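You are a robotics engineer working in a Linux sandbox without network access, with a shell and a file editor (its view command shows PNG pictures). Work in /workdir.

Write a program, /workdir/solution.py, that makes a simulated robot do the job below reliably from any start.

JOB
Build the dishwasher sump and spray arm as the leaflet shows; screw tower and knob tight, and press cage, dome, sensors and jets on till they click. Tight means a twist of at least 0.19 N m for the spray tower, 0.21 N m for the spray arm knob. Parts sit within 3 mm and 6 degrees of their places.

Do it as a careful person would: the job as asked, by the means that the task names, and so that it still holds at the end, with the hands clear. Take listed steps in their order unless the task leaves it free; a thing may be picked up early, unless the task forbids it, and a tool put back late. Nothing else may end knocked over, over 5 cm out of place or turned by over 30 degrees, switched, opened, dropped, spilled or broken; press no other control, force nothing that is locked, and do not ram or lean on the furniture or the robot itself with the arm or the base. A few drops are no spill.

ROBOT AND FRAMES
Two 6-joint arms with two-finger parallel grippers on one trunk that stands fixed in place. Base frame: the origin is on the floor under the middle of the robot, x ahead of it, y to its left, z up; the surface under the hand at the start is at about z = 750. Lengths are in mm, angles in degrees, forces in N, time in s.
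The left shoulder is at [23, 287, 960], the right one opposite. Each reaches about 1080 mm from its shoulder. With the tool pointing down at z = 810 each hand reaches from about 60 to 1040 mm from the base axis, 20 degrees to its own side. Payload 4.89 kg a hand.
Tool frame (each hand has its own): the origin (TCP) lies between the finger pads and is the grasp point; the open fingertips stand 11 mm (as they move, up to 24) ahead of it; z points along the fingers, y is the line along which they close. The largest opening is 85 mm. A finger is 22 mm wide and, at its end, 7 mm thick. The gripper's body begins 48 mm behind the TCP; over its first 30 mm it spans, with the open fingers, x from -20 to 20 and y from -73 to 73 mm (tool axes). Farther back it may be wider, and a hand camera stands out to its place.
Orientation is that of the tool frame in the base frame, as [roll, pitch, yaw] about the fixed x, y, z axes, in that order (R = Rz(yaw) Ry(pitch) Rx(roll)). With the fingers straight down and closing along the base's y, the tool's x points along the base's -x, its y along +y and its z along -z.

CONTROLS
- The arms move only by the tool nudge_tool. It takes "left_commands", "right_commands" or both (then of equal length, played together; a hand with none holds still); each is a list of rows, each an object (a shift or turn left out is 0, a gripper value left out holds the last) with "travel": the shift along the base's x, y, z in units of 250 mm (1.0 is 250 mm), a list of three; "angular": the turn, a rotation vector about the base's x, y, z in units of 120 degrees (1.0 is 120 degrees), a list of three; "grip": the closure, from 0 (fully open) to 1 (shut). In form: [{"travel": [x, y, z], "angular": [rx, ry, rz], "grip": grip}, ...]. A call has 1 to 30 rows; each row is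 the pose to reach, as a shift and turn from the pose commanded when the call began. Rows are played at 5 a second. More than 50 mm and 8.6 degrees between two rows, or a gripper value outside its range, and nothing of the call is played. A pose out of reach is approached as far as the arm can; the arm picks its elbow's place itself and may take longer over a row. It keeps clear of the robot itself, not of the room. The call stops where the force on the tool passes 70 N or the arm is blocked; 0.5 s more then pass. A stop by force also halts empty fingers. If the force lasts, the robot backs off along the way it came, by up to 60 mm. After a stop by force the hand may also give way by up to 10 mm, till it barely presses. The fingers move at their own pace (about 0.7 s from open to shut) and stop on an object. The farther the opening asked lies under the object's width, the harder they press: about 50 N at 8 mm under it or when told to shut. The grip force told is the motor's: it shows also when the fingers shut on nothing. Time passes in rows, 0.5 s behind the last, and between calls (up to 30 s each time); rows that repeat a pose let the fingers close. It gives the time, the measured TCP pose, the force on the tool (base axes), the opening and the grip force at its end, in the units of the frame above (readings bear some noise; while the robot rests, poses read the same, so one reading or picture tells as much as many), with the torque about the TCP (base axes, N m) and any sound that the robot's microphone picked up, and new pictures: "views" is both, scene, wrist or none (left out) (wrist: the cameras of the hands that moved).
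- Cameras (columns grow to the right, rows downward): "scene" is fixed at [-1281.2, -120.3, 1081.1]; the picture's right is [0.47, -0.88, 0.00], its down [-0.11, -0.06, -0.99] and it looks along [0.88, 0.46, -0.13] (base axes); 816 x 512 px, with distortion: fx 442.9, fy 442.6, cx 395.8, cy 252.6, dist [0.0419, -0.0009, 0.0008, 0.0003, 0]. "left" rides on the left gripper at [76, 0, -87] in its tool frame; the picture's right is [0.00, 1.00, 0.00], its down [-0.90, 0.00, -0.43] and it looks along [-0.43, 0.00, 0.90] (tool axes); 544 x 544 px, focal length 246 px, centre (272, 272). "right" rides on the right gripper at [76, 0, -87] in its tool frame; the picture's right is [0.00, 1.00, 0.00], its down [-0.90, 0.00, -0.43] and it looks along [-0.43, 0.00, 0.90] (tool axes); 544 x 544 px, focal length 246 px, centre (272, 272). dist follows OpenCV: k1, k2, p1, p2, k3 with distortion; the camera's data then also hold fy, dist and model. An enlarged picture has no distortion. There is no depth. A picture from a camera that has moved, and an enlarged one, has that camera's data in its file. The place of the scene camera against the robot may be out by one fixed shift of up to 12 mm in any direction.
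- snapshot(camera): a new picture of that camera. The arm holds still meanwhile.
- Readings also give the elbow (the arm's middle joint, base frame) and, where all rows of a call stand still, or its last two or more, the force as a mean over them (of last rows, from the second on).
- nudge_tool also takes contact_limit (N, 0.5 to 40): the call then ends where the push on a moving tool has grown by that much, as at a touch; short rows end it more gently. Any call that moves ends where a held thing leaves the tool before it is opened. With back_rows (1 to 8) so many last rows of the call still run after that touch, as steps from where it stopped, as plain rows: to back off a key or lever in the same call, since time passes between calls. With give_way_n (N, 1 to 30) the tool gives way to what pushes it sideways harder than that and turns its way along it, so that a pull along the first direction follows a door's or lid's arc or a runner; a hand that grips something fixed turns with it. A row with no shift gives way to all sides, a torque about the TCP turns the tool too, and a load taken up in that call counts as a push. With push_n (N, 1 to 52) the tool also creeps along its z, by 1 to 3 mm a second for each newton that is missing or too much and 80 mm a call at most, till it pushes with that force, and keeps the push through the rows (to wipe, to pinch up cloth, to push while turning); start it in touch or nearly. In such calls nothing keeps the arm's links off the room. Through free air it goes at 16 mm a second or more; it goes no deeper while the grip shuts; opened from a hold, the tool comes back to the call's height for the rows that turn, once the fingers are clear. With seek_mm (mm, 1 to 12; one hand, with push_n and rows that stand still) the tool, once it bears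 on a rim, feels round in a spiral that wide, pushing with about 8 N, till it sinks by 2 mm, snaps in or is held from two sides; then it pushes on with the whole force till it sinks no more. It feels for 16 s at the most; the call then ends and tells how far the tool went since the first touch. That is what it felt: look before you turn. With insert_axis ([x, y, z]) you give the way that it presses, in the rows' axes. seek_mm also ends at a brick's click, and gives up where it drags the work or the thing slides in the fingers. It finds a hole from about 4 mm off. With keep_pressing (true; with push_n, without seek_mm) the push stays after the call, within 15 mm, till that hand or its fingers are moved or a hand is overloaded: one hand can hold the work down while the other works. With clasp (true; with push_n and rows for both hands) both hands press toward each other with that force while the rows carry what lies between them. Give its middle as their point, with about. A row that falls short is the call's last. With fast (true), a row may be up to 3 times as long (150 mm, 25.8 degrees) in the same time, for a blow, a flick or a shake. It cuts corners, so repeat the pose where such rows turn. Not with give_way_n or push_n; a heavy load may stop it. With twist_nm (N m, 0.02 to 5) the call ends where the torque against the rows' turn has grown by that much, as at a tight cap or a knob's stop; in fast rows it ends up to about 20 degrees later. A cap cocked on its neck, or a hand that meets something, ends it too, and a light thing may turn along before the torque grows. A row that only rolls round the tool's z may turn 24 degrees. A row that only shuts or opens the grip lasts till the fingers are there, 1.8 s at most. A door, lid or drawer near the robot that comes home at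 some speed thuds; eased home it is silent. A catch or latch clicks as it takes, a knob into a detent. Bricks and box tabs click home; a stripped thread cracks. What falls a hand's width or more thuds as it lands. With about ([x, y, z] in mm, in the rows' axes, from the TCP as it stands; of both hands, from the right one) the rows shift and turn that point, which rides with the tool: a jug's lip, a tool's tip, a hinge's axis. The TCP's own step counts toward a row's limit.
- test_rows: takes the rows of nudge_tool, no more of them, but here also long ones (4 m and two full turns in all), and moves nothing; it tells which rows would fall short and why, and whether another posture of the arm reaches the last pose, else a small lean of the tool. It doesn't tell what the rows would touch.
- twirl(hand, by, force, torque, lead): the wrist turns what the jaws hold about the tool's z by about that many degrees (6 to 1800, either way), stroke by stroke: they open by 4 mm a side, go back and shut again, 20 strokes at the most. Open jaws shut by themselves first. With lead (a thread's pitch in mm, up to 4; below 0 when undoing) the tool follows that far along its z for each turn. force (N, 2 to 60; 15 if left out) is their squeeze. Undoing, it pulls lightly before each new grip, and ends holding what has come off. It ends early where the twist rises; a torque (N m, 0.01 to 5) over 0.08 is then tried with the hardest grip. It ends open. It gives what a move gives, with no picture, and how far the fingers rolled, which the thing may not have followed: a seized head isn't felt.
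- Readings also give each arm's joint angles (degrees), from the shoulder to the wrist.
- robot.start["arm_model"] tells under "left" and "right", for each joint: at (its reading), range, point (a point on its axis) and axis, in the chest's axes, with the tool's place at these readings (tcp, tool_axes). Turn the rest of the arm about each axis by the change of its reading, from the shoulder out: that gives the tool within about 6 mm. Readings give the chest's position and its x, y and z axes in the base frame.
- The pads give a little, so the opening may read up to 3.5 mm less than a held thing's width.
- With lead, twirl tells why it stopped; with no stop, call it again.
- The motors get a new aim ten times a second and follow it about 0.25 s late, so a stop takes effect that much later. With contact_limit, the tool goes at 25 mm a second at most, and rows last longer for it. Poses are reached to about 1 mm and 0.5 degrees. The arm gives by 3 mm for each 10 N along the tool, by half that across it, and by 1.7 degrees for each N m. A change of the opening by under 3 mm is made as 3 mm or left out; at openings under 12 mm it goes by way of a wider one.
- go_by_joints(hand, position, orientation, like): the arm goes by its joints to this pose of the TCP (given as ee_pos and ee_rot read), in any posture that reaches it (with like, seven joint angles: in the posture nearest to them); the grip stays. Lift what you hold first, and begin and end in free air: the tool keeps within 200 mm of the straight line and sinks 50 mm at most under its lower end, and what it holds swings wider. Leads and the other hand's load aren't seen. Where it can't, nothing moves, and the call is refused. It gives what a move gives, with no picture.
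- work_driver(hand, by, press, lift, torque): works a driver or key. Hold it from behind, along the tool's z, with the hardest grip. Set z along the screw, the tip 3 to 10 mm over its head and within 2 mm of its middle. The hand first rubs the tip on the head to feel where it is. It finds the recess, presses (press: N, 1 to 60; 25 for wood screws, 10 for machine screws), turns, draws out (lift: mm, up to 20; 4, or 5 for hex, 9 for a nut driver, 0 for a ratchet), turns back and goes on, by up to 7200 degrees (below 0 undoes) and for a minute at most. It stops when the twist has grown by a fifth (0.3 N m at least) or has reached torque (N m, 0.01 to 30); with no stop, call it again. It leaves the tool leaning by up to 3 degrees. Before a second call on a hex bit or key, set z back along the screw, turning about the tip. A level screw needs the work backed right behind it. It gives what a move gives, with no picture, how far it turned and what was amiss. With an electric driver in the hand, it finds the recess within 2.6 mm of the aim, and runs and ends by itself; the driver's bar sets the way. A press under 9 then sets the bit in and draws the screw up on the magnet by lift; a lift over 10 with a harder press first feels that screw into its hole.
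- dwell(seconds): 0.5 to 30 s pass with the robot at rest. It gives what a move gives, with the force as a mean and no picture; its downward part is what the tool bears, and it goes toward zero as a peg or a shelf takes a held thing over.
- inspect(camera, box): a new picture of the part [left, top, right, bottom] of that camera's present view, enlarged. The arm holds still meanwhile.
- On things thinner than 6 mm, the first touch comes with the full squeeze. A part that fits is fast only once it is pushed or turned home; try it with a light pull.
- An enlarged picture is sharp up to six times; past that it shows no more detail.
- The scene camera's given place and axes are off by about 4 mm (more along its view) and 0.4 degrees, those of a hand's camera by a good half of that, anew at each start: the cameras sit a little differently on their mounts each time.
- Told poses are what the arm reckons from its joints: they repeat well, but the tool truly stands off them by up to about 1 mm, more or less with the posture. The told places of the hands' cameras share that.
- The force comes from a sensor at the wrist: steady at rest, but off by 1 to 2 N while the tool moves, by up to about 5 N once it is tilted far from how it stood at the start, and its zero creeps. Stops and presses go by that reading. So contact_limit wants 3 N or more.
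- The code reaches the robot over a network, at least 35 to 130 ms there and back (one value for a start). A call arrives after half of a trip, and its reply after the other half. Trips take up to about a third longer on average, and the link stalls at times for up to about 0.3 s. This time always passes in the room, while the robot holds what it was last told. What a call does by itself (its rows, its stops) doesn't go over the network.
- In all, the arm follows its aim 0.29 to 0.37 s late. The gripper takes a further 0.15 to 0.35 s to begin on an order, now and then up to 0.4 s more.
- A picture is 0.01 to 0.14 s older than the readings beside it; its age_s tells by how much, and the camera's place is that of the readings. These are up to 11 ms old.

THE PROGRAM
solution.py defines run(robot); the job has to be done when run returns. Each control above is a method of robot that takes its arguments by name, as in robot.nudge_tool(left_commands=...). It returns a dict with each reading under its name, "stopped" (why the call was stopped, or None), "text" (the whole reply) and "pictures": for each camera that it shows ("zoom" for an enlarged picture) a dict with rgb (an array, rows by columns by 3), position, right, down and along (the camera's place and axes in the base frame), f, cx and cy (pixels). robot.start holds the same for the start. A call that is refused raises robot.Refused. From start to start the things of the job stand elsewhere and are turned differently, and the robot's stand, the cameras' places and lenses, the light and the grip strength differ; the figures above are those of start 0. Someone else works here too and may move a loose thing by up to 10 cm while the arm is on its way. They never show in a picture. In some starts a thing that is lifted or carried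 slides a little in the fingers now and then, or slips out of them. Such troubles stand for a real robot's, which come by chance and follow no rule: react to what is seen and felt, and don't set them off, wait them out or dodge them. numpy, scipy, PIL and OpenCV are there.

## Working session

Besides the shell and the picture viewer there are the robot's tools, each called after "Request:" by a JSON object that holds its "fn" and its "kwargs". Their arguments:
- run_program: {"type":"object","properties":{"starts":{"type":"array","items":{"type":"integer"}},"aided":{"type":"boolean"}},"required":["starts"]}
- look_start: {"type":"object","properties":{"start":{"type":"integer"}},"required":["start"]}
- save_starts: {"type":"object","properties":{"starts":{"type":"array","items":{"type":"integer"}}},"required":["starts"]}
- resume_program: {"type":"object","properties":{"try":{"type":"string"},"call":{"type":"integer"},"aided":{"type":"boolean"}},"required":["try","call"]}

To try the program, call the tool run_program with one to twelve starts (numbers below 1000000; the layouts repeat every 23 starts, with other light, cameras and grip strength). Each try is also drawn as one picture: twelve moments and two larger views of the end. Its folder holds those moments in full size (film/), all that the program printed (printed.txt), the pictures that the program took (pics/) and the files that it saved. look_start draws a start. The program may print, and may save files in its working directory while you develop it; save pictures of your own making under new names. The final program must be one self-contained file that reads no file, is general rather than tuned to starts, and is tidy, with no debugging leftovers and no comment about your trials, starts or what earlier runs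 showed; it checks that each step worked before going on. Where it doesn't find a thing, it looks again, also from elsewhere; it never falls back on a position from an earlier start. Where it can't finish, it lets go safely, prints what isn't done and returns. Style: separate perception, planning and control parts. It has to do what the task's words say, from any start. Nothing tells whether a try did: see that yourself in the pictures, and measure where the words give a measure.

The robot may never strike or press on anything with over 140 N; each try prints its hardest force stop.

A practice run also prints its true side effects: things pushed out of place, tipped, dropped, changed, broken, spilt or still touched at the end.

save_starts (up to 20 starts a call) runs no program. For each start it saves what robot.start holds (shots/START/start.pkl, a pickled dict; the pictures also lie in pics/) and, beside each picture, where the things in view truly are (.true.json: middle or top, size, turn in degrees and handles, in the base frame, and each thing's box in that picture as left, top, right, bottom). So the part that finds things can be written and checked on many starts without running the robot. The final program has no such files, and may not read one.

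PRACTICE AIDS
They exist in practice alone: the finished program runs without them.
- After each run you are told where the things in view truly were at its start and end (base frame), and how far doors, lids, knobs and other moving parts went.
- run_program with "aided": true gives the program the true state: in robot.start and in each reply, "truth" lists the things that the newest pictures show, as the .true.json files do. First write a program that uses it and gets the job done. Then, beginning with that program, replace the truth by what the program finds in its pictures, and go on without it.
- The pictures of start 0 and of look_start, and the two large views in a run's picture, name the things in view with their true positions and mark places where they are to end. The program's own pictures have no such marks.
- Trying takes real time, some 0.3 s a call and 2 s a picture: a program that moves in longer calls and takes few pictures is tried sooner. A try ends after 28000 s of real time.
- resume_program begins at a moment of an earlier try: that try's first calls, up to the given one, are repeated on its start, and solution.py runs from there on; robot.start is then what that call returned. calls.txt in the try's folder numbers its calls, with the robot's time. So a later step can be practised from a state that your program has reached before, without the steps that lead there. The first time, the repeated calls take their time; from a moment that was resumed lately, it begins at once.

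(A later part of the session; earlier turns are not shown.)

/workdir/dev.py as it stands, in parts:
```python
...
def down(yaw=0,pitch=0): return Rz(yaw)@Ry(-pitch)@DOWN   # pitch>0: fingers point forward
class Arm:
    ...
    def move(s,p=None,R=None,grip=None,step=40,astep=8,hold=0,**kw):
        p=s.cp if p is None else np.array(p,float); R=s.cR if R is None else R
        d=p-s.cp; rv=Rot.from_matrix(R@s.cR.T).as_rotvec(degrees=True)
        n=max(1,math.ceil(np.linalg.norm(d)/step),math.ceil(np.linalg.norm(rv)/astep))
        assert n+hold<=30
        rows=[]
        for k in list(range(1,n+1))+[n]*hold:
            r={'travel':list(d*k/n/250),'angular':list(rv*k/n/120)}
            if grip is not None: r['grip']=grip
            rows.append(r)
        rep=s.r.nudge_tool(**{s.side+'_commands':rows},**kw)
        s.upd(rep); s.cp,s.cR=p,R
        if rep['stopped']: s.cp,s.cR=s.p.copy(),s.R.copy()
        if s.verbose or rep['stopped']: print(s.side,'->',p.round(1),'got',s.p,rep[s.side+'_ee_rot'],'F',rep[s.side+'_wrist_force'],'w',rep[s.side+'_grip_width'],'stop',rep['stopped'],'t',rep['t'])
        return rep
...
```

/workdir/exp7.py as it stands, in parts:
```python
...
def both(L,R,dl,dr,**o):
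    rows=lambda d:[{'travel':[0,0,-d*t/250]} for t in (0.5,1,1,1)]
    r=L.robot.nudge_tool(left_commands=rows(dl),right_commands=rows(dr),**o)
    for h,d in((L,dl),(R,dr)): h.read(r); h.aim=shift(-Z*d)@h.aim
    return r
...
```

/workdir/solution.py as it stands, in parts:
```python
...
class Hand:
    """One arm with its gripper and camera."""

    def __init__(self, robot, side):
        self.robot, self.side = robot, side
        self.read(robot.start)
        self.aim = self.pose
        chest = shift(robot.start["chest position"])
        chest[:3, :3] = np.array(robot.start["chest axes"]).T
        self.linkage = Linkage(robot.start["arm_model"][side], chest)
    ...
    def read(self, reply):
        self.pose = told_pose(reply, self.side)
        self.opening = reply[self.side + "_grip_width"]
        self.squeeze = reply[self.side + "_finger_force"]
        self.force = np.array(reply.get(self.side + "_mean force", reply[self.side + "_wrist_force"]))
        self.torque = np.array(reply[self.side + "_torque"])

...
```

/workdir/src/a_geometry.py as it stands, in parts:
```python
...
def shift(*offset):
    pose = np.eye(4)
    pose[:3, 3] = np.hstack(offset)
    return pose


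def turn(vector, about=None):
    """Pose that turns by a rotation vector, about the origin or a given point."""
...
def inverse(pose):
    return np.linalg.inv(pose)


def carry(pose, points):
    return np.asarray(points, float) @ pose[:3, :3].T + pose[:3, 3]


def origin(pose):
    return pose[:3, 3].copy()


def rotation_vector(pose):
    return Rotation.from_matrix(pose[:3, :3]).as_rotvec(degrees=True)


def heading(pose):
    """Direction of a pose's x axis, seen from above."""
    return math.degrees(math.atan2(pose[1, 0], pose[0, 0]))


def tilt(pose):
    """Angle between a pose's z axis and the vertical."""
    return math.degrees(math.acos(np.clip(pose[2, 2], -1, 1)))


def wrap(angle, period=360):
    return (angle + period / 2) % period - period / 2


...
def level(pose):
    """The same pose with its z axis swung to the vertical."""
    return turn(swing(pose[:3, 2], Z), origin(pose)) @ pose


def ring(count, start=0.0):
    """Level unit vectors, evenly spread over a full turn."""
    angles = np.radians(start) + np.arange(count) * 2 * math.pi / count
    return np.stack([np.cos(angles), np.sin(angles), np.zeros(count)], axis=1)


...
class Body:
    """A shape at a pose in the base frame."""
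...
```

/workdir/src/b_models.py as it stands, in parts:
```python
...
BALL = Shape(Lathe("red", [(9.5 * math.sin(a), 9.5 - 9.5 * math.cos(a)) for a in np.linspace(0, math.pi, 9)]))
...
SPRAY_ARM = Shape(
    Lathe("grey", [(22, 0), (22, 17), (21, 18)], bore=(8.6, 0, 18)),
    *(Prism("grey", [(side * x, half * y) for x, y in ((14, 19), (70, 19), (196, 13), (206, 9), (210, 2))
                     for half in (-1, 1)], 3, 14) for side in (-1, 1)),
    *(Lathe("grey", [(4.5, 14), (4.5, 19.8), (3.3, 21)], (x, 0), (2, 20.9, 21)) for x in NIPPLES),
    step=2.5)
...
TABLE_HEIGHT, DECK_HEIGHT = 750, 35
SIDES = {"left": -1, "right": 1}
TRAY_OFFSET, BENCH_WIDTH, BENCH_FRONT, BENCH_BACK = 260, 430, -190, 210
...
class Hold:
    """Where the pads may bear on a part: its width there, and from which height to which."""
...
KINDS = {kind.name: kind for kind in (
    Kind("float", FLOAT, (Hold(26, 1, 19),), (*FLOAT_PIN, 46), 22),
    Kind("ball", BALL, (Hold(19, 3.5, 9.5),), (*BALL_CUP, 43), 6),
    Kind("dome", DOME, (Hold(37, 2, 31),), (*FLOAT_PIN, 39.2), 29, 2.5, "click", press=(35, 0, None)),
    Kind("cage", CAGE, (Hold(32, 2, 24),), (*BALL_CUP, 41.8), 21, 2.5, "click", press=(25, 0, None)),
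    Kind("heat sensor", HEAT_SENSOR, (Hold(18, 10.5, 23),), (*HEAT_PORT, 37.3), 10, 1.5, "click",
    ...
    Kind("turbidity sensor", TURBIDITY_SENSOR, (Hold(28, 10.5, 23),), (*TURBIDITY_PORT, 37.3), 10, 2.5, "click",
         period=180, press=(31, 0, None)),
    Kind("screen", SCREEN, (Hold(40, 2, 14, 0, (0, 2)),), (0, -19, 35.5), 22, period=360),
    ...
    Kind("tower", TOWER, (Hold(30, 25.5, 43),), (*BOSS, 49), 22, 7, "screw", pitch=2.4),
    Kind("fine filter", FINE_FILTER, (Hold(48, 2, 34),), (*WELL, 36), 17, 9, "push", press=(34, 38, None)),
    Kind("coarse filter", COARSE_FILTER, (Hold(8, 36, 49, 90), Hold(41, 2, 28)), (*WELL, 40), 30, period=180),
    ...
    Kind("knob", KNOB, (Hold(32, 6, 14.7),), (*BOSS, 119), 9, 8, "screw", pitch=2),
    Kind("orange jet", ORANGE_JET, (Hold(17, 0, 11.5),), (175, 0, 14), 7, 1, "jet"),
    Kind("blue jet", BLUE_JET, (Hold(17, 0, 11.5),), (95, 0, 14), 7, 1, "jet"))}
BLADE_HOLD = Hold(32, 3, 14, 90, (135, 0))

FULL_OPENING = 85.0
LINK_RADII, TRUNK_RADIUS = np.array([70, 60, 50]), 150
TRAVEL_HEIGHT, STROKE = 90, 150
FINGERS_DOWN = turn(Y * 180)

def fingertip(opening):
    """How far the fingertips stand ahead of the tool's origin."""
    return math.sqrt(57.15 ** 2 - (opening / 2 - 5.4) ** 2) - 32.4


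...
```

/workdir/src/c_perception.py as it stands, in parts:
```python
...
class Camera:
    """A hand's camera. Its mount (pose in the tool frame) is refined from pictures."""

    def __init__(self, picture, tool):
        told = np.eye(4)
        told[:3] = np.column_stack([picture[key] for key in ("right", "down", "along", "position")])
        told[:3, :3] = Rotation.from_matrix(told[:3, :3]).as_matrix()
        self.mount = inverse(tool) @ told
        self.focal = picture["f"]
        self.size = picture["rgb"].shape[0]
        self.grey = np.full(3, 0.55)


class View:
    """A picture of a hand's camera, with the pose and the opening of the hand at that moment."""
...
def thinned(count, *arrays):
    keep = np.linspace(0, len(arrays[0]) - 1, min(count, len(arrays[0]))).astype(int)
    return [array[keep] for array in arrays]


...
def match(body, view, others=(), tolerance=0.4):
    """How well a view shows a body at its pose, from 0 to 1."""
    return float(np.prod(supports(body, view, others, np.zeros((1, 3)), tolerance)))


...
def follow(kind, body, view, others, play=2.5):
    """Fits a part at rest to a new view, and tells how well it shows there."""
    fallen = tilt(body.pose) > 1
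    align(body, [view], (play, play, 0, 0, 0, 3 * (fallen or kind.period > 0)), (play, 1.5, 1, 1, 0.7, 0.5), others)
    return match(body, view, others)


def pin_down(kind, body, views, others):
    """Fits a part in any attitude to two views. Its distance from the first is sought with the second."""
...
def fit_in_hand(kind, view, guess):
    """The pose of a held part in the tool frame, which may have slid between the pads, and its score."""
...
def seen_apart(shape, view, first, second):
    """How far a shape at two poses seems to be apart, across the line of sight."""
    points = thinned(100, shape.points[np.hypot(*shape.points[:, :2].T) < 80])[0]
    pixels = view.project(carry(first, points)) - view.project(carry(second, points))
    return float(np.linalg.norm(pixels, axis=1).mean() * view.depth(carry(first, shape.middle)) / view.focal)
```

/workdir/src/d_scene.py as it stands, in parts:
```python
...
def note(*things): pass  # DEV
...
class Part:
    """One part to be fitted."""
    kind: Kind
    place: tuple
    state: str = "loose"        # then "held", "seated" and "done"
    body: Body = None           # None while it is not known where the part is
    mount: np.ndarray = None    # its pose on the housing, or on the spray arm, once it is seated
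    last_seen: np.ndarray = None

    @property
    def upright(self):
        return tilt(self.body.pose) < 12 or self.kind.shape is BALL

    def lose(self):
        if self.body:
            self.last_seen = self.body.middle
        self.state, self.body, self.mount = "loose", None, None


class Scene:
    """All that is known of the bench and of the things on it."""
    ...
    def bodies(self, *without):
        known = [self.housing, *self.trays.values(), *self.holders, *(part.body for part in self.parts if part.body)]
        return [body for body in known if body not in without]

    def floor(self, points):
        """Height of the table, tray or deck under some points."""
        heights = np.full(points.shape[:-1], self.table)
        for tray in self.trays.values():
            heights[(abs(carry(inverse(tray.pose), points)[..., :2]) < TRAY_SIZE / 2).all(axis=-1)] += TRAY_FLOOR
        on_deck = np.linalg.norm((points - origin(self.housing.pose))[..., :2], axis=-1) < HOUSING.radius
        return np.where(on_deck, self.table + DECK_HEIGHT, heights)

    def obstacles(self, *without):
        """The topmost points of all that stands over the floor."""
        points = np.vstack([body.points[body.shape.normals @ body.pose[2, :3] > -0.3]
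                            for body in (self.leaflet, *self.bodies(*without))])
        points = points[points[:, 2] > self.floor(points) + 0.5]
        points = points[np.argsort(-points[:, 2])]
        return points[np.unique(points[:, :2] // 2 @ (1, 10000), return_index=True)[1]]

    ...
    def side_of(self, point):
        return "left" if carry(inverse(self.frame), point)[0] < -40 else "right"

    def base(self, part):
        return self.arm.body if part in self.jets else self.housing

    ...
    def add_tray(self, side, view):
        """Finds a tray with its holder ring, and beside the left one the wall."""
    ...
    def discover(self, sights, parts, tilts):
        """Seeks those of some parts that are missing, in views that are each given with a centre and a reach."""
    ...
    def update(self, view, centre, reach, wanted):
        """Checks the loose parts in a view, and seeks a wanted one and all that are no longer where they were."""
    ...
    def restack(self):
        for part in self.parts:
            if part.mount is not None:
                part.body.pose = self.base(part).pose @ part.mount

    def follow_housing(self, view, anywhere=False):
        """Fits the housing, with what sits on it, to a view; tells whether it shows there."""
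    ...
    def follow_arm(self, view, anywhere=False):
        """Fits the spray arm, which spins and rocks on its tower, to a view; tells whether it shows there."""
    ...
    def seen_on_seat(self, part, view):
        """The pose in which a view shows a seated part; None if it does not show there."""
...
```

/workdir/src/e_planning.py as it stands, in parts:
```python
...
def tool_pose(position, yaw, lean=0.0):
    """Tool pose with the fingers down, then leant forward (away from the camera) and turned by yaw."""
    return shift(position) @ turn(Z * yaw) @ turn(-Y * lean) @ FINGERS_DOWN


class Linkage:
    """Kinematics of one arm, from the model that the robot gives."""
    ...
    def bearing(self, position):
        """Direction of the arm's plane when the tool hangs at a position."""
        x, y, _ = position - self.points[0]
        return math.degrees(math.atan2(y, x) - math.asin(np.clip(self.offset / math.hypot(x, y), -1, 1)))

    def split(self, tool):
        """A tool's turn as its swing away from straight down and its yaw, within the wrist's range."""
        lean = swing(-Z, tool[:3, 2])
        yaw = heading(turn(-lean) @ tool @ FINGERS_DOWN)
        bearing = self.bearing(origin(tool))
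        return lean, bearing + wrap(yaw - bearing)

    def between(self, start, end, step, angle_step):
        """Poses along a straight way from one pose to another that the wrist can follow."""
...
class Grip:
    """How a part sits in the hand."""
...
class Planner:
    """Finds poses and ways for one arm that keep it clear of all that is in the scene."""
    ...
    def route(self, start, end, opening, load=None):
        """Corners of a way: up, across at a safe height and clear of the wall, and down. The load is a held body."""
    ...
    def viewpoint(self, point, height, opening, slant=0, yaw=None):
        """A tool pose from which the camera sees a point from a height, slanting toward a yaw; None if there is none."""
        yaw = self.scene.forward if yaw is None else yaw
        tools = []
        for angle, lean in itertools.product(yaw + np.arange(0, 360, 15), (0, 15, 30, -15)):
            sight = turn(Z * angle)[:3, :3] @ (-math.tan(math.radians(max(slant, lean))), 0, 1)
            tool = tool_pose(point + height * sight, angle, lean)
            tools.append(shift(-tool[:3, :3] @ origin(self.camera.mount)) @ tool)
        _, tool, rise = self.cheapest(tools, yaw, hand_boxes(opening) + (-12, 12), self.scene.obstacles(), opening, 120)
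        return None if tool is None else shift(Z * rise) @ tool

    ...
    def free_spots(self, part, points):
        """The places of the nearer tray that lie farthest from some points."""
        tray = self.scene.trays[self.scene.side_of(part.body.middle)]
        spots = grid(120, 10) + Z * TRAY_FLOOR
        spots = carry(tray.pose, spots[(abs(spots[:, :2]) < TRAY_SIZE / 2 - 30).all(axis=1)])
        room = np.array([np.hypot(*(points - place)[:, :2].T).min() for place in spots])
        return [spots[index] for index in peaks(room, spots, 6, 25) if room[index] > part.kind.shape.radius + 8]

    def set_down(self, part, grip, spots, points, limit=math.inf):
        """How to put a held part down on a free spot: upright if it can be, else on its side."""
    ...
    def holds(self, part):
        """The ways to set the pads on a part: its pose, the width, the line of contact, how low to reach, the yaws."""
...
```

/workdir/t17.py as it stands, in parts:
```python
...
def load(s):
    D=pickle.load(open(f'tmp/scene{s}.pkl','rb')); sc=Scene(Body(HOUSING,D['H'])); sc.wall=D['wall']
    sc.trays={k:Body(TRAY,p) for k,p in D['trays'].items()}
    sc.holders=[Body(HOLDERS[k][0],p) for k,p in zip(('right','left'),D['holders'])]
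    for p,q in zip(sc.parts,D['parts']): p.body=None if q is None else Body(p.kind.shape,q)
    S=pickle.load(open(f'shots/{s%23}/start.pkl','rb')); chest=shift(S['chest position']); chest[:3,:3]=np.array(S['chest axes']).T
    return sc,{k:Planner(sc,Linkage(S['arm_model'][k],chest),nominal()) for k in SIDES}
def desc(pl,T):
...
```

```bash
cd /workdir; export OMP_NUM_THREADS=1 OPENBLAS_NUM_THREADS=1; python3 - <<'EOF'
p='src/e_planning.py'; t=open(p).read()
t+='''
    def pressing(self, part):
        """The tool's pose with the fingertips on a part that is home, and their opening."""
        height, opening, closing = part.kind.press
        tool = tool_pose(Z * (height + fingertip(opening)), closing - 90)
        grip = Grip(inverse(tool), opening, opening, True)
        return self.seat(part, grip, self.scene.obstacles(part.body), 2)[1], opening

    def blade_grip(self, angle):
        """The tool's pose to take the mounted spray arm by its nearer blade, for a turn by an angle."""
        arm = level(self.scene.arm.body.pose)
        ends = carry(arm, [(side * BLADE_HOLD.at[0], 0, BLADE_HOLD.low + fingertip(BLADE_HOLD.width)) for side in (-1, 1)])
        place = min(ends, key=lambda end: np.linalg.norm(end - self.linkage.points[0]))
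        yaw = self.linkage.bearing(place) - angle / 2
        return tool_pose(place, yaw + wrap(heading(arm) - yaw, 180))


def clear_angle(scene, part):
    """The angle to turn the mounted spray arm to, if it overhangs a loose part; else None."""
    def gaps(angle, parts):
        blades = carry(scene.home(scene.arm) @ turn(Z * angle), thinned(400, SPRAY_ARM.points)[0])
        return [np.hypot(*(blades - other.body.middle)[:, :2].T).min() for other in parts]

    if scene.arm.mount is None or gaps(heading(scene.arm.mount), [part])[0] > 65:
        return None
    loose = [other for other in scene.parts if other.state == "loose" and other.body]
    return max(range(-60, 61, 5), key=lambda angle: np.minimum(gaps(angle, [part, part, *loose]), 80).sum() - abs(angle) / 5)
'''
open(p,'w').write(t)
p='src/b_models.py'; t=open(p).read()
t=t.replace("press=(35, 0, None)","press=(35, 0, 0)").replace("press=(25, 0, None)","press=(25, 0, 0)").replace("press=(31, 0, None)","press=(31, 0, 0)").replace("press=(34, 38, None)","press=(34, 38, 0)")
t=t.replace('7, 1, "jet")','7, 1, "jet", press=(15, 0, 0))').replace("BLADE_HOLD = Hold(32, 3, 14,","BLADE_HOLD = Hold(32, -4, 14,")
open(p,'w').write(t)
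p='src/d_scene.py'; t=open(p).read()
t=t.replace('''    last_seen: np.ndarray = None
''','''    last_seen: np.ndarray = None
    turned: float = 0           # how far it has been screwed on
''').replace('''self.state, self.body, self.mount = "loose", None, None''','''self.state, self.body, self.mount, self.turned = "loose", None, None, 0''')
open(p,'w').write(t)
EOF
cat > src/f_control.py <<'EOF'
from e_planning import *  # DEV
# ======================================================================================
# Control
# ======================================================================================


class Setback(Exception):
    """A step has gone wrong; it may work after a new look."""


class Hand:
    """One arm with its gripper and camera."""

    def __init__(self, robot, side):
        self.robot, self.side, self.clicks = robot, side, 0
        self.read(robot.start)
        self.aim = self.pose
        chest = shift(robot.start["chest position"])
        chest[:3, :3] = np.array(robot.start["chest axes"]).T
        self.linkage = Linkage(robot.start["arm_model"][side], chest)
        self.camera = Camera(robot.start["pictures"][side], self.pose)

    def read(self, reply):
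        self.pose = shift(reply[self.side + "_ee_pos"])
        self.pose[:3, :3] = Rotation.from_euler("xyz", reply[self.side + "_ee_rot"], degrees=True).as_matrix()
        self.opening = reply[self.side + "_grip_width"]
        self.force = np.array(reply.get(self.side + "_mean force", reply[self.side + "_wrist_force"]))
        self.torque = np.array(reply[self.side + "_torque"])
        self.clicks += sum(row.count("snap") + row.count("click")
                           for row in reply["text"].splitlines() if row.startswith("heard"))

    def commands(self, poses, opening=None):
        rows = [{"travel": ((origin(pose) - origin(self.aim)) / 250).tolist(),
                 "angular": (rotation_vector(pose @ inverse(self.aim)) / 120).tolist()} for pose in poses]
        if opening is not None:
            for row in rows:
                row["grip"] = float(np.clip(1 - opening / FULL_OPENING, 0, 1))
        return {self.side + "_commands": rows}

    def play(self, poses, opening=None, **options):
        """Goes through poses; tells whether it got to the last one without a stop."""
        for first in range(0, len(poses), 20):
            batch = poses[first:first + 20]
            reply = self.robot.nudge_tool(**self.commands(batch, opening), **options)
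            self.read(reply)
            self.aim = self.pose if reply["stopped"] else batch[-1]
            if reply["stopped"]:
                return False
        return True

    def move(self, *targets, step=40, rest=1, **options):
        """Goes to poses in straight lines, and rests at each for some rows."""
        return self.play([pose for start, end in zip([self.aim, *targets], targets)
                          for pose in self.linkage.between(start, end, step, 8) + [end] * rest], **options)

    def lower(self, height, step=2, limit=4):
        """Goes straight down to a measured height, unless it touches something first."""
        return self.move(shift(Z * (height - self.pose[2, 3])) @ self.aim, step=step, rest=0, contact_limit=limit)

    def lift(self, distance):
        """Goes straight up, slowly, into free air."""
        self.move(shift(Z * distance) @ self.aim, step=10, rest=2)
        self.aim = self.pose

    def settle(self, target, point):
        """Trims the aim till a point of the tool is measured, seen from above, where a nearby pose has it."""
        self.move(shift(carry(target, point) - carry(self.pose, point)) @ turn(
            rotation_vector(target @ inverse(self.pose)), carry(self.aim, point)) @ self.aim, step=10)
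        for _ in range(4):
            miss = (carry(target, point) - carry(self.pose, point)) * (1, 1, 0)
            if np.linalg.norm(miss) < 0.3:
                break
            self.play([shift(0.8 * miss) @ self.aim] * 2)

    def set_opening(self, opening):
        self.play([self.aim], opening)

    def look(self, point, radius):
        """An enlarged view of a ball around a point."""
        size, local = self.camera.size, carry(inverse(self.pose @ self.camera.mount), point)
        stretch = np.linalg.norm(local) / local[2] ** 2
        half = int(np.clip(self.camera.focal * radius * stretch, size / 12, size / 2))
        middle = np.clip(size / 2 + self.camera.focal * local[:2] / local[2], half, size - half).astype(int)
        box = [*(middle - half).tolist(), *(middle + half).tolist()]
        picture = self.robot.inspect(camera=self.side, box=box)["pictures"]["zoom"]
        return View(picture, self.camera, self.pose, self.opening)


def lower_together(hands, distances):
    """Lowers both hands in one call; tells whether that went without a stop."""
    count, commands = math.ceil(max(map(abs, distances)) / 2) or 1, {}
    for hand, distance in zip(hands, distances):
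        poses = [shift(-Z * distance * min(1, row / count)) @ hand.aim for row in range(1, count + 3)]
        commands.update(hand.commands(poses))
        hand.aim = poses[-1]
    reply = hands[0].robot.nudge_tool(**commands)
    for hand in hands:
        hand.read(reply)
        hand.aim = hand.pose if reply["stopped"] else hand.aim
    return not reply["stopped"]


class Worker:
    """What one hand can do in the scene: look, take, seat, press and screw."""
    TIGHT = 0.33

    def __init__(self, hand, scene):
        self.hand, self.scene = hand, scene
        self.planner = Planner(scene, hand.linkage, hand.camera)
        self.part = self.grip = self.seen = None

    def check_load(self):
        """Notes where the held part is, or that it has left the fingers."""
        part = self.part
        if part:
            part.body.pose = self.hand.pose @ self.grip.pose
            if self.hand.opening < self.grip.width - 4:
                self.part = None
                part.lose()
                raise Setback("it slipped out of the fingers")

    def travel(self, target, opening=None):
        hand = self.hand
        step = origin(target) - origin(hand.aim)
        if np.linalg.norm(step[:2]) < 6 and np.linalg.norm(rotation_vector(target @ inverse(hand.aim))) < 6:
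            way = [target]
        else:
            way = self.planner.route(hand.aim, target, max(hand.opening, opening or 0), self.part and self.part.body)
        if opening is not None and abs(opening - hand.opening) > 1:
            if len(way) > 1:
                hand.move(way.pop(0), rest=0)
            hand.set_opening(opening)
        arrived = hand.move(*way, shift(0, 0, 0) @ target, step=30 if self.part else 40)
        hand.aim = hand.pose
        self.check_load()
        if not arrived or np.linalg.norm(origin(target) - origin(hand.pose)) > 6:
            self.planner.failed.append(target)
            raise Setback("the arm did not get to its goal")

    def observe(self, point, height, radius, slant=0, yaw=None):
        tool = self.planner.viewpoint(point, height, self.hand.opening, slant, yaw)
        if tool is None:
            raise Setback("there is no room to look at it")
        self.travel(tool)
        return self.hand.look(point, radius)

    def park(self):
        self.travel(tool_pose(PARKING[self.hand.side], 0))

    def calibrate(self):
        """Looks at the housing from four sides to learn how the camera sits; tells how well that fits."""
        centre = origin(self.scene.housing.pose) + Z * 50
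        views = [self.observe(centre, height, 115, slant, self.scene.forward + yaw)
                 for yaw, height, slant in ((125, 200, -10), (35, 190, 35), (-55, 200, -10), (0, 300, -10))]
        return calibrate(self.scene.housing, views)

    def locate(self, part):
        """Looks at a loose part from above, and from the side too unless it plainly stands upright."""
        shape, centre = part.kind.shape, part.body.middle
        view = self.observe(centre, max(200, 1.4 * shape.radius), max(110, shape.radius + 20))
        self.scene.update(view, centre, 110, part)
        if not part.body:
            raise Setback("it is not where it was")
        others = self.scene.bodies(part.body)
        if tilt(part.body.pose) > 1 or match(part.body, view, others) < 0.45:
            centre, radius = part.body.middle, max(35, 1.5 * shape.reach)
            views = [self.observe(centre, 140 + shape.reach, radius)]
            yaw = self.planner.linkage.split(self.hand.pose)[1]
            views.append(self.observe(centre, 120 + shape.reach, radius, 40, yaw + 45))
            score = pin_down(part.kind, part.body, views, others)
            note("pinned", score, part.body.middle, tilt(part.body.pose))  # DEV
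            if score < 0.25:
                self.scene.mistakes.append((shape, centre))
                part.lose()
                raise Setback("a closer look does not show it")

    def home_in(self, part, tool):
        """Looks at a part that is about to be taken, and gives the tool pose that suits where it is now."""
        before = Body(part.kind.shape, part.body.pose)
        view = self.hand.look(part.body.middle, np.clip(1.3 * before.shape.reach, 40, 120))
        score = follow(part.kind, part.body, view, self.scene.bodies(part.body))
        note("home in", score, part.body.middle - before.middle, heading(part.body.pose @ inverse(before.pose)))  # DEV
        if score < 0.2 or np.linalg.norm(part.body.middle - before.middle) > 3.5:
            part.body.pose = before.pose
            raise Setback("it has moved")
        return part.body.pose @ inverse(before.pose) @ tool

    def pick(self, part):
        hand = self.hand
        plan = self.planner.pick(part)
        if not plan:
            raise Setback("there is no room for the fingers")
        tool, grip = plan
        tips = Z * fingertip(grip.width)
        clearance = part.body.points[:, 2].max() + 18 - carry(tool, tips)[2]
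        self.travel(shift(Z * clearance) @ tool, grip.opening)
        tool = self.home_in(part, tool)
        hand.settle(shift(Z * clearance) @ tool, tips)
        if not hand.lower(tool[2, 3], 4, 5) and hand.pose[2, 3] > tool[2, 3] + 1.5:
            self.planner.failed.append(tool)
            raise Setback("the fingers met something on the way down")
        tool = self.home_in(part, tool)
        if np.linalg.norm((carry(tool, tips) - carry(hand.pose, tips))[:2]) > 1:
            hand.settle(tool, tips)
        hand.set_opening(0)
        note("gripped", hand.opening, grip.width, hand.force)  # DEV
        if not -3.5 < hand.opening - grip.width < 2:
            hand.set_opening(grip.opening)
            self.planner.failed.append(tool)
            raise Setback("the fingers did not close on it as they should")
        grip.pose = shift(carry(inverse(hand.pose) @ tool, tips) * (1, 0, 1) - tips) @ grip.pose
        self.part, self.grip, self.seen, part.state = part, grip, grip.pose, "held"
        self.check_load()
        self.check_grip(self.look_at_load(), 1.5)
        hand.lift(clearance)
        self.check_load()

    def look_at_load(self):
        return self.hand.look(self.part.body.middle, np.clip(1.3 * self.part.kind.shape.reach, 55, 120))

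    def check_grip(self, view, tolerance=0.8):
        """Sees whether the held part has slid between the pads; tells whether it has."""
        kind = self.part.kind
        score, pose = fit_in_hand(kind, view, self.seen)
        slide = seen_apart(kind.shape, view, view.tool @ pose, view.tool @ self.seen)
        note("in hand", score, slide, origin(pose) - origin(self.grip.pose), rotation_vector(pose @ inverse(self.grip.pose)))  # DEV
        if score > 0.25:
            if slide > tolerance:
                self.grip.pose = pose
            self.seen = pose if slide > 0.8 or tolerance > 0.8 else self.seen
        self.check_load()
        return score > 0.25 and slide > tolerance

    def release(self):
        """Lets go of the held part and rises clear of it."""
        part, self.part = self.part, None
        self.hand.set_opening(self.grip.opening)
        self.hand.lift(part.body.points[:, 2].max() + 30 - carry(self.hand.pose, Z * fingertip(self.grip.width))[2])

    def put_down(self):
        """Puts the held part down on a free spot of a tray."""
        part, hand = self.part, self.hand
        for _ in range(3):
            points = self.scene.obstacles(part.body)
            _, tool, rise = self.planner.set_down(part, self.grip, self.planner.free_spots(part, points), points)
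            if tool is None:
                raise Setback("there is no room to put it down")
            self.travel(shift(Z * (rise + 15)) @ tool)
            if not self.check_grip(self.look_at_load(), 1.5):
                break
        hand.lower(tool[2, 3] + (rise or -1.5))
        self.check_load()
        self.release()
        if tilt(part.body.pose) < part.kind.shape.tipping or part.kind.shape is BALL:
            foot = origin(level(part.body.pose))
            part.body.pose = shift(Z * (self.scene.floor(foot) - foot[2])) @ level(part.body.pose)
        part.state = "loose"

    def find_housing(self):
        """Looks for the housing, and for the spray arm on it, from high above."""
        scene = self.scene
        for yaw in (0, 60, -60):
            view = self.observe(origin(scene.housing.pose) + Z * 60, 310, 240, -10, scene.forward + yaw)
            if (scene.follow_housing(view) or scene.follow_housing(view, anywhere=True)) \
                    and (scene.arm.mount is None or scene.follow_arm(view, anywhere=True)):
                return
        raise Setback("the housing does not show")

    def follow_base(self, part, view):
        if not (self.scene.follow_arm if part in self.scene.jets else self.scene.follow_housing)(view):
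            self.find_housing()
            return False
        return True

    def seating(self, part):
        """The tool's pose with the held part at its place, and how high over that the hand has to let go."""
        _, tool, rise = self.planner.seat(part, self.grip, self.scene.obstacles(part.body), part.kind.rest + 5)
        if tool is None:
            self.put_down()
            raise Setback("it has to be taken anew")
        return tool, rise

    def approach(self, part):
        """Brings the held part close over its place, with a look from higher up and one from there."""
        scene, hand = self.scene, self.hand
        tops = max(other.body.points[:, 2].max() for other in scene.parts + [scene.arm] if other.mount is not None
                   ) if any(other.mount is not None for other in scene.parts) else 0
        clearance = max(tops + 15, scene.table + TRAVEL_HEIGHT + 8) - scene.home(part)[2, 3]
        self.travel(shift(Z * clearance) @ self.seating(part)[0])
        self.follow_base(part, hand.look(scene.base(part).middle, scene.base(part).shape.radius + 10))
        for _ in range(4):
            hover = shift(Z * (part.kind.entry + 4)) @ self.seating(part)[0]
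            self.travel(hover)
            view = self.look_at_load()
            self.check_grip(view)
            if self.follow_base(part, view):
                tool, rise = self.seating(part)
                goal, foot = shift(Z * (part.kind.entry + 4)) @ tool, origin(self.grip.pose)
                if np.linalg.norm(carry(goal, foot) - carry(hover, foot)) < 3 \
                        and np.linalg.norm(rotation_vector(goal @ inverse(hover))) < 3:
                    hand.settle(goal, foot)
                    self.check_load()
                    return tool, rise
        raise Setback("it does not stay in line with its place")

    def seat(self, part):
        """Puts the held part into its place and lets go."""
        kind, hand = part.kind, self.hand
        tool, rise = self.approach(part)
        rest = tool[2, 3] + max(kind.rest, rise)
        bottom = rest - (12 if kind.fit == "jet" else 0 if rise > kind.rest else 3 if kind.rest else 1.2)
        hand.lower(bottom)
        note("inserted", hand.pose[2, 3] - tool[2, 3], rise, hand.force)  # DEV
        self.check_load()
        if hand.pose[2, 3] > rest + 2.5:
            hand.play([hand.aim] * 2, push_n=10, seek_mm=3, insert_axis=[0, 0, -1])
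            note("sought", hand.pose[2, 3] - tool[2, 3], hand.force)  # DEV
            hand.move(shift(Z * 0.3 * max(0, hand.force[2])) @ hand.aim)
            hand.aim = hand.pose
            hand.lower(min(bottom, hand.pose[2, 3] - 1))
            self.check_load()
        if hand.pose[2, 3] > rest + 2.5:
            hand.lift(kind.entry + 15)
            self.check_load()
            raise Setback("it does not go into its place")
        pose = inverse(self.scene.base(part).pose) @ part.body.pose
        part.mount = shift(part.place) @ shift(Z * kind.rest) @ turn(Z * heading(pose))
        part.state = "seated"
        if kind.fit == "screw":
            self.stroke(part)
        self.release()
        self.scene.restack()

    def check_seat(self, part):
        """Looks whether a part sits in its place; if not, it counts as loose again."""
        scene, centre = self.scene, part.body.middle
        radius = np.clip(part.kind.shape.reach + 25, 60, 230)
        if np.linalg.norm(origin(self.hand.pose) - centre) > 150:
            view = self.observe(centre, 160 + radius / 2, radius)
        else:
            view = self.hand.look(centre, radius)
        if not (scene.follow_arm(view) if part is scene.arm else self.follow_base(part, view)):
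            view = self.observe(part.body.middle, 160 + radius / 2, radius)
        pose = scene.seen_on_seat(part, view)
        if pose is None:
            part.lose()
            raise Setback("it does not show in its place")
        offset = inverse(scene.home(part)) @ pose
        askew = abs(wrap(heading(offset), part.kind.period)) if part.kind.period and part is not scene.arm else 0
        if np.linalg.norm(offset[:2, 3]) > 2.5 or askew > 4.5:
            part.state, part.mount, part.body.pose = "loose", None, pose
            raise Setback("it sits askew")

    def press(self, part):
        """Presses a seated part home with the fingertips, harder and harder, till it clicks or is down."""
        hand = self.hand
        tool, opening = self.planner.pressing(part)
        if tool is None:
            raise Setback("there is no room to press it")
        self.travel(shift(Z * (part.kind.rest + 10)) @ tool, opening)
        hand.lower(tool[2, 3] - 4)
        for force in (25, 40, 52):
            hand.play([hand.aim] * 7, push_n=force)
            height = hand.pose[2, 3] - tool[2, 3]
            note("pressed", force, height, hand.force, hand.clicks)  # DEV
            home = hand.clicks > 0 if part.kind.fit == "click" else height < 1.5 and force > 25
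            if home or abs(height) > 8:
                break
        hand.lift(45)
        if not home or abs(height) > 3:
            raise Setback("it has not gone home")

    def stroke(self, part):
        """Screws the held part on, down its thread, as far as the wrist goes; tells whether it has met its seat."""
        hand, start = self.hand, self.hand.aim
        linkage, twist = hand.linkage, hand.torque[2]
        yaw = linkage.split(hand.pose)[1]
        span = yaw - linkage.bearing(origin(start)) + STROKE
        poses = [shift(-Z * (1 + part.kind.pitch * angle / 360)) @ turn(-Z * angle, origin(start)) @ start
                 for angle in np.linspace(0, span, math.ceil(span / 8) + 1)[1:]]
        free = all(hand.play(poses[first:first + 20], twist_nm=0.12) and hand.torque[2] - twist < 0.13
                   for first in range(0, len(poses), 20))
        part.turned += yaw - linkage.split(hand.pose)[1]
        note("stroke", part.turned, free, hand.torque[2] - twist, hand.force, hand.pose[2, 3] - start[2, 3])  # DEV
        return not free

    def tighten(self, zero):
        """Turns the held part on in small steps; tells whether the twist has reached the mark."""
        hand = self.hand
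        hand.move(shift(-Z * 4) @ hand.aim)
        for angle in range(2, 90, 2):
            hand.play([turn(-Z * 2, origin(hand.aim)) @ hand.aim] * 2)
            twist = hand.torque[2] - zero
            note("tighten", angle, twist, hand.force)  # DEV
            if twist > self.TIGHT or angle > 30 and twist < 0.1:
                break
        hand.move(shift(Z * 4) @ hand.aim)
        return twist > self.TIGHT

    def screw(self, part):
        """Screws a seated part on, stroke by stroke, and tightens it."""
        kind, hand, hold = part.kind, self.hand, part.kind.holds[0]
        whole = 360 * kind.rest / kind.pitch
        home = origin(self.scene.home(part))

        def take(yaw):
            height = kind.rest * max(0, 1 - part.turned / whole) + hold.low + 0.5 + fingertip(hold.width)
            return tool_pose(home + Z * height, hand.linkage.bearing(home) + yaw)

        self.travel(shift(Z * (kind.shape.height - hold.low + 15)) @ take(STROKE), hold.width + 10)
        met = False
        while part.turned < whole + 800:
            tool = take(60 if met else STROKE)
            hand.move(shift(origin(hand.aim) - origin(tool)) @ tool)
            hand.settle(shift(Z * (hand.pose[2, 3] - tool[2, 3])) @ tool, np.zeros(3))
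            hand.lower(tool[2, 3], 4, 6)
            zero = hand.torque[2]
            hand.set_opening(0 if met else hold.width - 2)
            if abs(hand.opening - hold.width) > 3:
                break
            tight = met and self.tighten(zero)
            met = not met and self.stroke(part)
            hand.set_opening(hold.width + 10)
            if tight:
                hand.lift(kind.shape.height + 10)
                if part.turned < whole - 400:
                    raise Setback("it has seized before it was down")
                return
        hand.set_opening(hold.width + 10)
        hand.lift(kind.shape.height + 10)
        raise Setback("it does not get tight")

    def turn_arm(self, angle):
        """Turns the mounted spray arm, by one of its blades, to an angle against the housing."""
        scene, hand = self.scene, self.hand
        for _ in range(4):
            self.find_housing()
            by = wrap(angle - heading(scene.arm.mount), 180)
            if abs(by) < 2.5:
                return
            tool = self.planner.blade_grip(by)
            self.travel(shift(Z * 45) @ tool, BLADE_HOLD.width + 18)
            if hand.lower(tool[2, 3], 4):
                hand.set_opening(BLADE_HOLD.width - 2)
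                axis, count = origin(scene.home(scene.arm)), math.ceil(abs(by) / 4)
                hand.play([turn(Z * by * min(1, row / count), axis) @ hand.aim for row in range(1, count + 3)])
                hand.set_opening(BLADE_HOLD.width + 18)
                scene.arm.mount = scene.arm.mount @ turn(Z * by)
                scene.restack()
            hand.lift(50)
        raise Setback("the spray arm does not stay where it is turned to")
EOF
cat > src/g_job.py <<'EOF'
from f_control import *  # DEV
# ======================================================================================
# The job
# ======================================================================================


class Failure(Exception):
    """The job cannot be finished."""


class Job:
    """The leaflet's steps, each tried till it has worked."""
    TRIES = 10

    def __init__(self, robot):
        self.robot = robot
        self.hands = {side: Hand(robot, side) for side in SIDES}
        self.scene, self.workers, self.busy = None, {}, set(SIDES)

    def worker(self, side):
        """The worker of one side, with the other hand out of its way."""
        for other in self.busy - {side}:
            self.workers[other].park()
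        self.busy = {side}
        return self.workers[side]

    def persist(self, what, step, *arguments):
        """Runs a step again after each setback."""
        for attempt in range(self.TRIES):
            try:
                return step(*arguments)
            except Setback as setback:
                print(f"{what}: {setback}; looking again")
                for side in self.busy:
                    self.hands[side].lift(25)
        raise Failure(f"{what} went wrong {self.TRIES} times")

    def sight_housing(self):
        """Finds the housing in the first pictures, or else from other places."""
        views = [View(self.robot.start["pictures"][side], hand.camera, hand.pose, hand.opening)
                 for side, hand in self.hands.items()]
        for place in ((650, 0), (650, 200), (650, -200), (800, 0), (500, 0), None):
            score, housing = max((find_housing(view, TABLE_HEIGHT) for view in views), key=lambda find: find[0])
            if score > 0.52:
                return housing
            if place:
                left, right = self.hands.values()
                left.move(tool_pose(PARKING["left"], 0))
                right.move(tool_pose((*place, TABLE_HEIGHT + 330), 0), rest=2)
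                views = [right.look(carry(right.pose, Z * 300), 1000)]
        raise Failure("the housing is nowhere to be seen")

    def set_up(self):
        """Finds the housing and learns from it how the cameras sit and how high the table is."""
        housing, heights = self.sight_housing(), []
        self.use_scene(Scene(housing))
        for side in SIDES:
            self.persist("calibrating the camera", self.calibrate, side)
            heights.append(housing.pose[2, 3])
        housing.pose[2, 3] = np.mean(heights)
        self.use_scene(Scene(housing))

    def use_scene(self, scene):
        self.scene = scene
        self.workers = {side: Worker(hand, scene) for side, hand in self.hands.items()}

    def calibrate(self, side):
        score = self.worker(side).calibrate()
        note("calibrated", side, score, origin(self.scene.housing.pose), origin(self.hands[side].camera.mount))  # DEV
        if score < 0.55:
            self.worker(side).find_housing()
            raise Setback("the pictures do not agree")

    def survey(self):
        """Finds the trays, the wall and the parts."""
        scene, sights = self.scene, []
        centre = carry(scene.frame, Y * (BENCH_BACK - 45))
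        view = self.worker("right").observe(centre, 330, 260, 20)
        scene.discover([(view, centre, 150)], [scene.arm], scene.UPRIGHT)
        for side in ("right", "left"):
            centre = carry(scene.frame, X * SIDES[side] * TRAY_OFFSET)
            for yaw in (0, 40, -40):
                view = self.worker(side).observe(centre, 360, 205, 5, scene.forward + yaw)
                if side in scene.trays or scene.add_tray(side, view):
                    break
            else:
                raise Setback("a tray does not show")
            sights.append((view, centre, 260))
        parts = [part for part in scene.parts if part is not scene.arm]
        scene.discover(sights, parts, scene.UPRIGHT)
        scene.discover(sights, parts, scene.FALLEN)

    def search(self, part):
        """Looks for a missing part: where it was last, then all over the bench, then more closely."""
        scene = self.scene
        places = [] if part.last_seen is None else [(part.last_seen, 260, 170, 0)]
        places += [(carry(scene.frame, (x, y, 0)), 340, 220, 0)
                   for x, y in ((0, 0), (-TRAY_OFFSET, 0), (TRAY_OFFSET, 0), (0, BENCH_BACK - 60))]
        places += [(carry(scene.frame, (x, y, 0)), 210, 120, slant) for slant in (0, 30)
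                   for x in (-330, -180, 0, 180, 330) for y in (-90, 90)]
        for centre, height, reach, slant in places:
            centre = np.array([*centre[:2], scene.table])
            view = self.worker(scene.side_of(centre)).observe(centre, height, reach, slant)
            scene.update(view, centre, reach, part)
            if part.body:
                return
        raise Failure(f"the {part.kind.name} is nowhere to be seen")

    def fetch(self, part):
        """Takes a loose part so that it can be seated, putting it down in between as often as that needs."""
        for _ in range(4):
            if not part.body:
                self.search(part)
            worker = self.worker(self.scene.side_of(part.body.middle))
            angle = clear_angle(self.scene, part)
            if angle is not None:
                worker.turn_arm(angle)
            worker.locate(part)
            worker.pick(part)
            if worker.grip.direct:
                return
            worker.put_down()
        raise Setback("it does not come to stand upright")

    def fit(self, part):
        """Takes a part, seats it, and presses or screws it home. Jets are pressed later, two at a time."""
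        for hand in self.hands.values():
            hand.clicks *= part.state == "seated"
        if part.state == "loose":
            self.fetch(part)
        worker = self.worker(min(self.busy))
        if part.state == "held":
            worker.seat(part)
        worker.check_seat(part)
        if part.kind.fit == "jet":
            return
        if part.kind.fit != "loose":
            (worker.screw if part.kind.fit == "screw" else worker.press)(part)
            part.mount = shift(-Z * part.kind.rest) @ part.mount
            self.scene.restack()
        part.state = "done"

    def press_jets(self, pair):
        """Presses two jets that face each other at once, so that neither the spray arm nor the housing tips."""
        scene, hands = self.scene, list(self.hands.values())
        for jet in pair:
            if jet.state != "seated":
                self.fit(jet)
        self.worker("left").turn_arm(0)
        scene.arm.mount = level(scene.arm.mount)
        scene.restack()
        pair = sorted(pair, key=lambda jet: carry(inverse(scene.housing.pose), jet.body.middle)[0])
        self.busy, heights = set(SIDES), []
        for worker, jet in zip(self.workers.values(), pair):
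            tool, opening = worker.planner.pressing(jet)
            if tool is None:
                raise Setback("there is no room to press them")
            worker.travel(shift(Z * 20) @ tool, opening)
            worker.hand.clicks = 0
            heights.append(worker.hand.pose[2, 3] - tool[2, 3])
        zero = np.array([hand.force[2] for hand in hands])
        lower_together(hands, heights)
        for _ in range(12):
            push = np.array([hand.force[2] for hand in hands]) - zero
            note("jets", push, hands[0].clicks, [hand.pose[2, 3] for hand in hands])  # DEV
            if hands[0].clicks >= 2 or push.min() > 50 or not lower_together(hands, np.clip(0.3 * (53 - push), 0, 2.5)):
                break
        lower_together(hands, (-50, -50))
        for hand in hands:
            hand.aim = hand.pose
        if hands[0].clicks < 2 and push.min() < 48:
            raise Setback("they have not clicked")
        for jet in pair:
            jet.state = "done"

    def build(self):
        self.set_up()
        self.persist("looking over the bench", self.survey)
        for part in self.scene.parts:
            self.persist(part.kind.name, self.fit, part)
        for pair in (self.scene.jets[:2], self.scene.jets[2:]):
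            self.persist("pressing the jets", self.press_jets, pair)
        self.persist("setting the spray arm straight", self.worker("left").turn_arm, 0)

    def withdraw(self):
        """Puts down what is still held and takes the hands away."""
        for worker in self.workers.values():
            try:
                if worker.part:
                    worker.put_down()
                worker.park()
            except (Setback, self.robot.Refused) as trouble:
                print(f"clearing the {worker.hand.side} hand: {trouble}")


def run(robot):
    job = Job(robot)
    try:
        job.build()
    except (Failure, robot.Refused) as trouble:
        print(f"Stopped: {trouble}.")
    job.withdraw()
    parts = job.scene.parts if job.scene else []
    undone = [part.kind.name for part in parts if part.state != "done"] if parts else list(KINDS)
    print("Not done: " + ", ".join(undone) + "." if undone else "All parts are fitted.")
EOF
python3 - <<'EOF'
p='/workdir/src/b_models.py'; t=open(p).read()
t=t.replace("TRAVEL_HEIGHT, STROKE = 90, 150","TRAVEL_HEIGHT, STROKE = 90, 150\nPARKING = {\"left\": (350, 480, 1050), \"right\": (380, -420, 1050)}")
open(p,'w').write(t)
p='/workdir/src/e_planning.py'; t=open(p).read()
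t=t.replace("sight = turn(Z * angle)[:3, :3] @ (-math.tan(math.radians(max(slant, lean))), 0, 1)","sight = Z - ring(1, angle)[0] * math.tan(math.radians(max(slant, lean - 15)))")
open(p,'w').write(t)
EOF
cat tmp/t16.out
```

```text
bash: line 376: setsid: command not found
```

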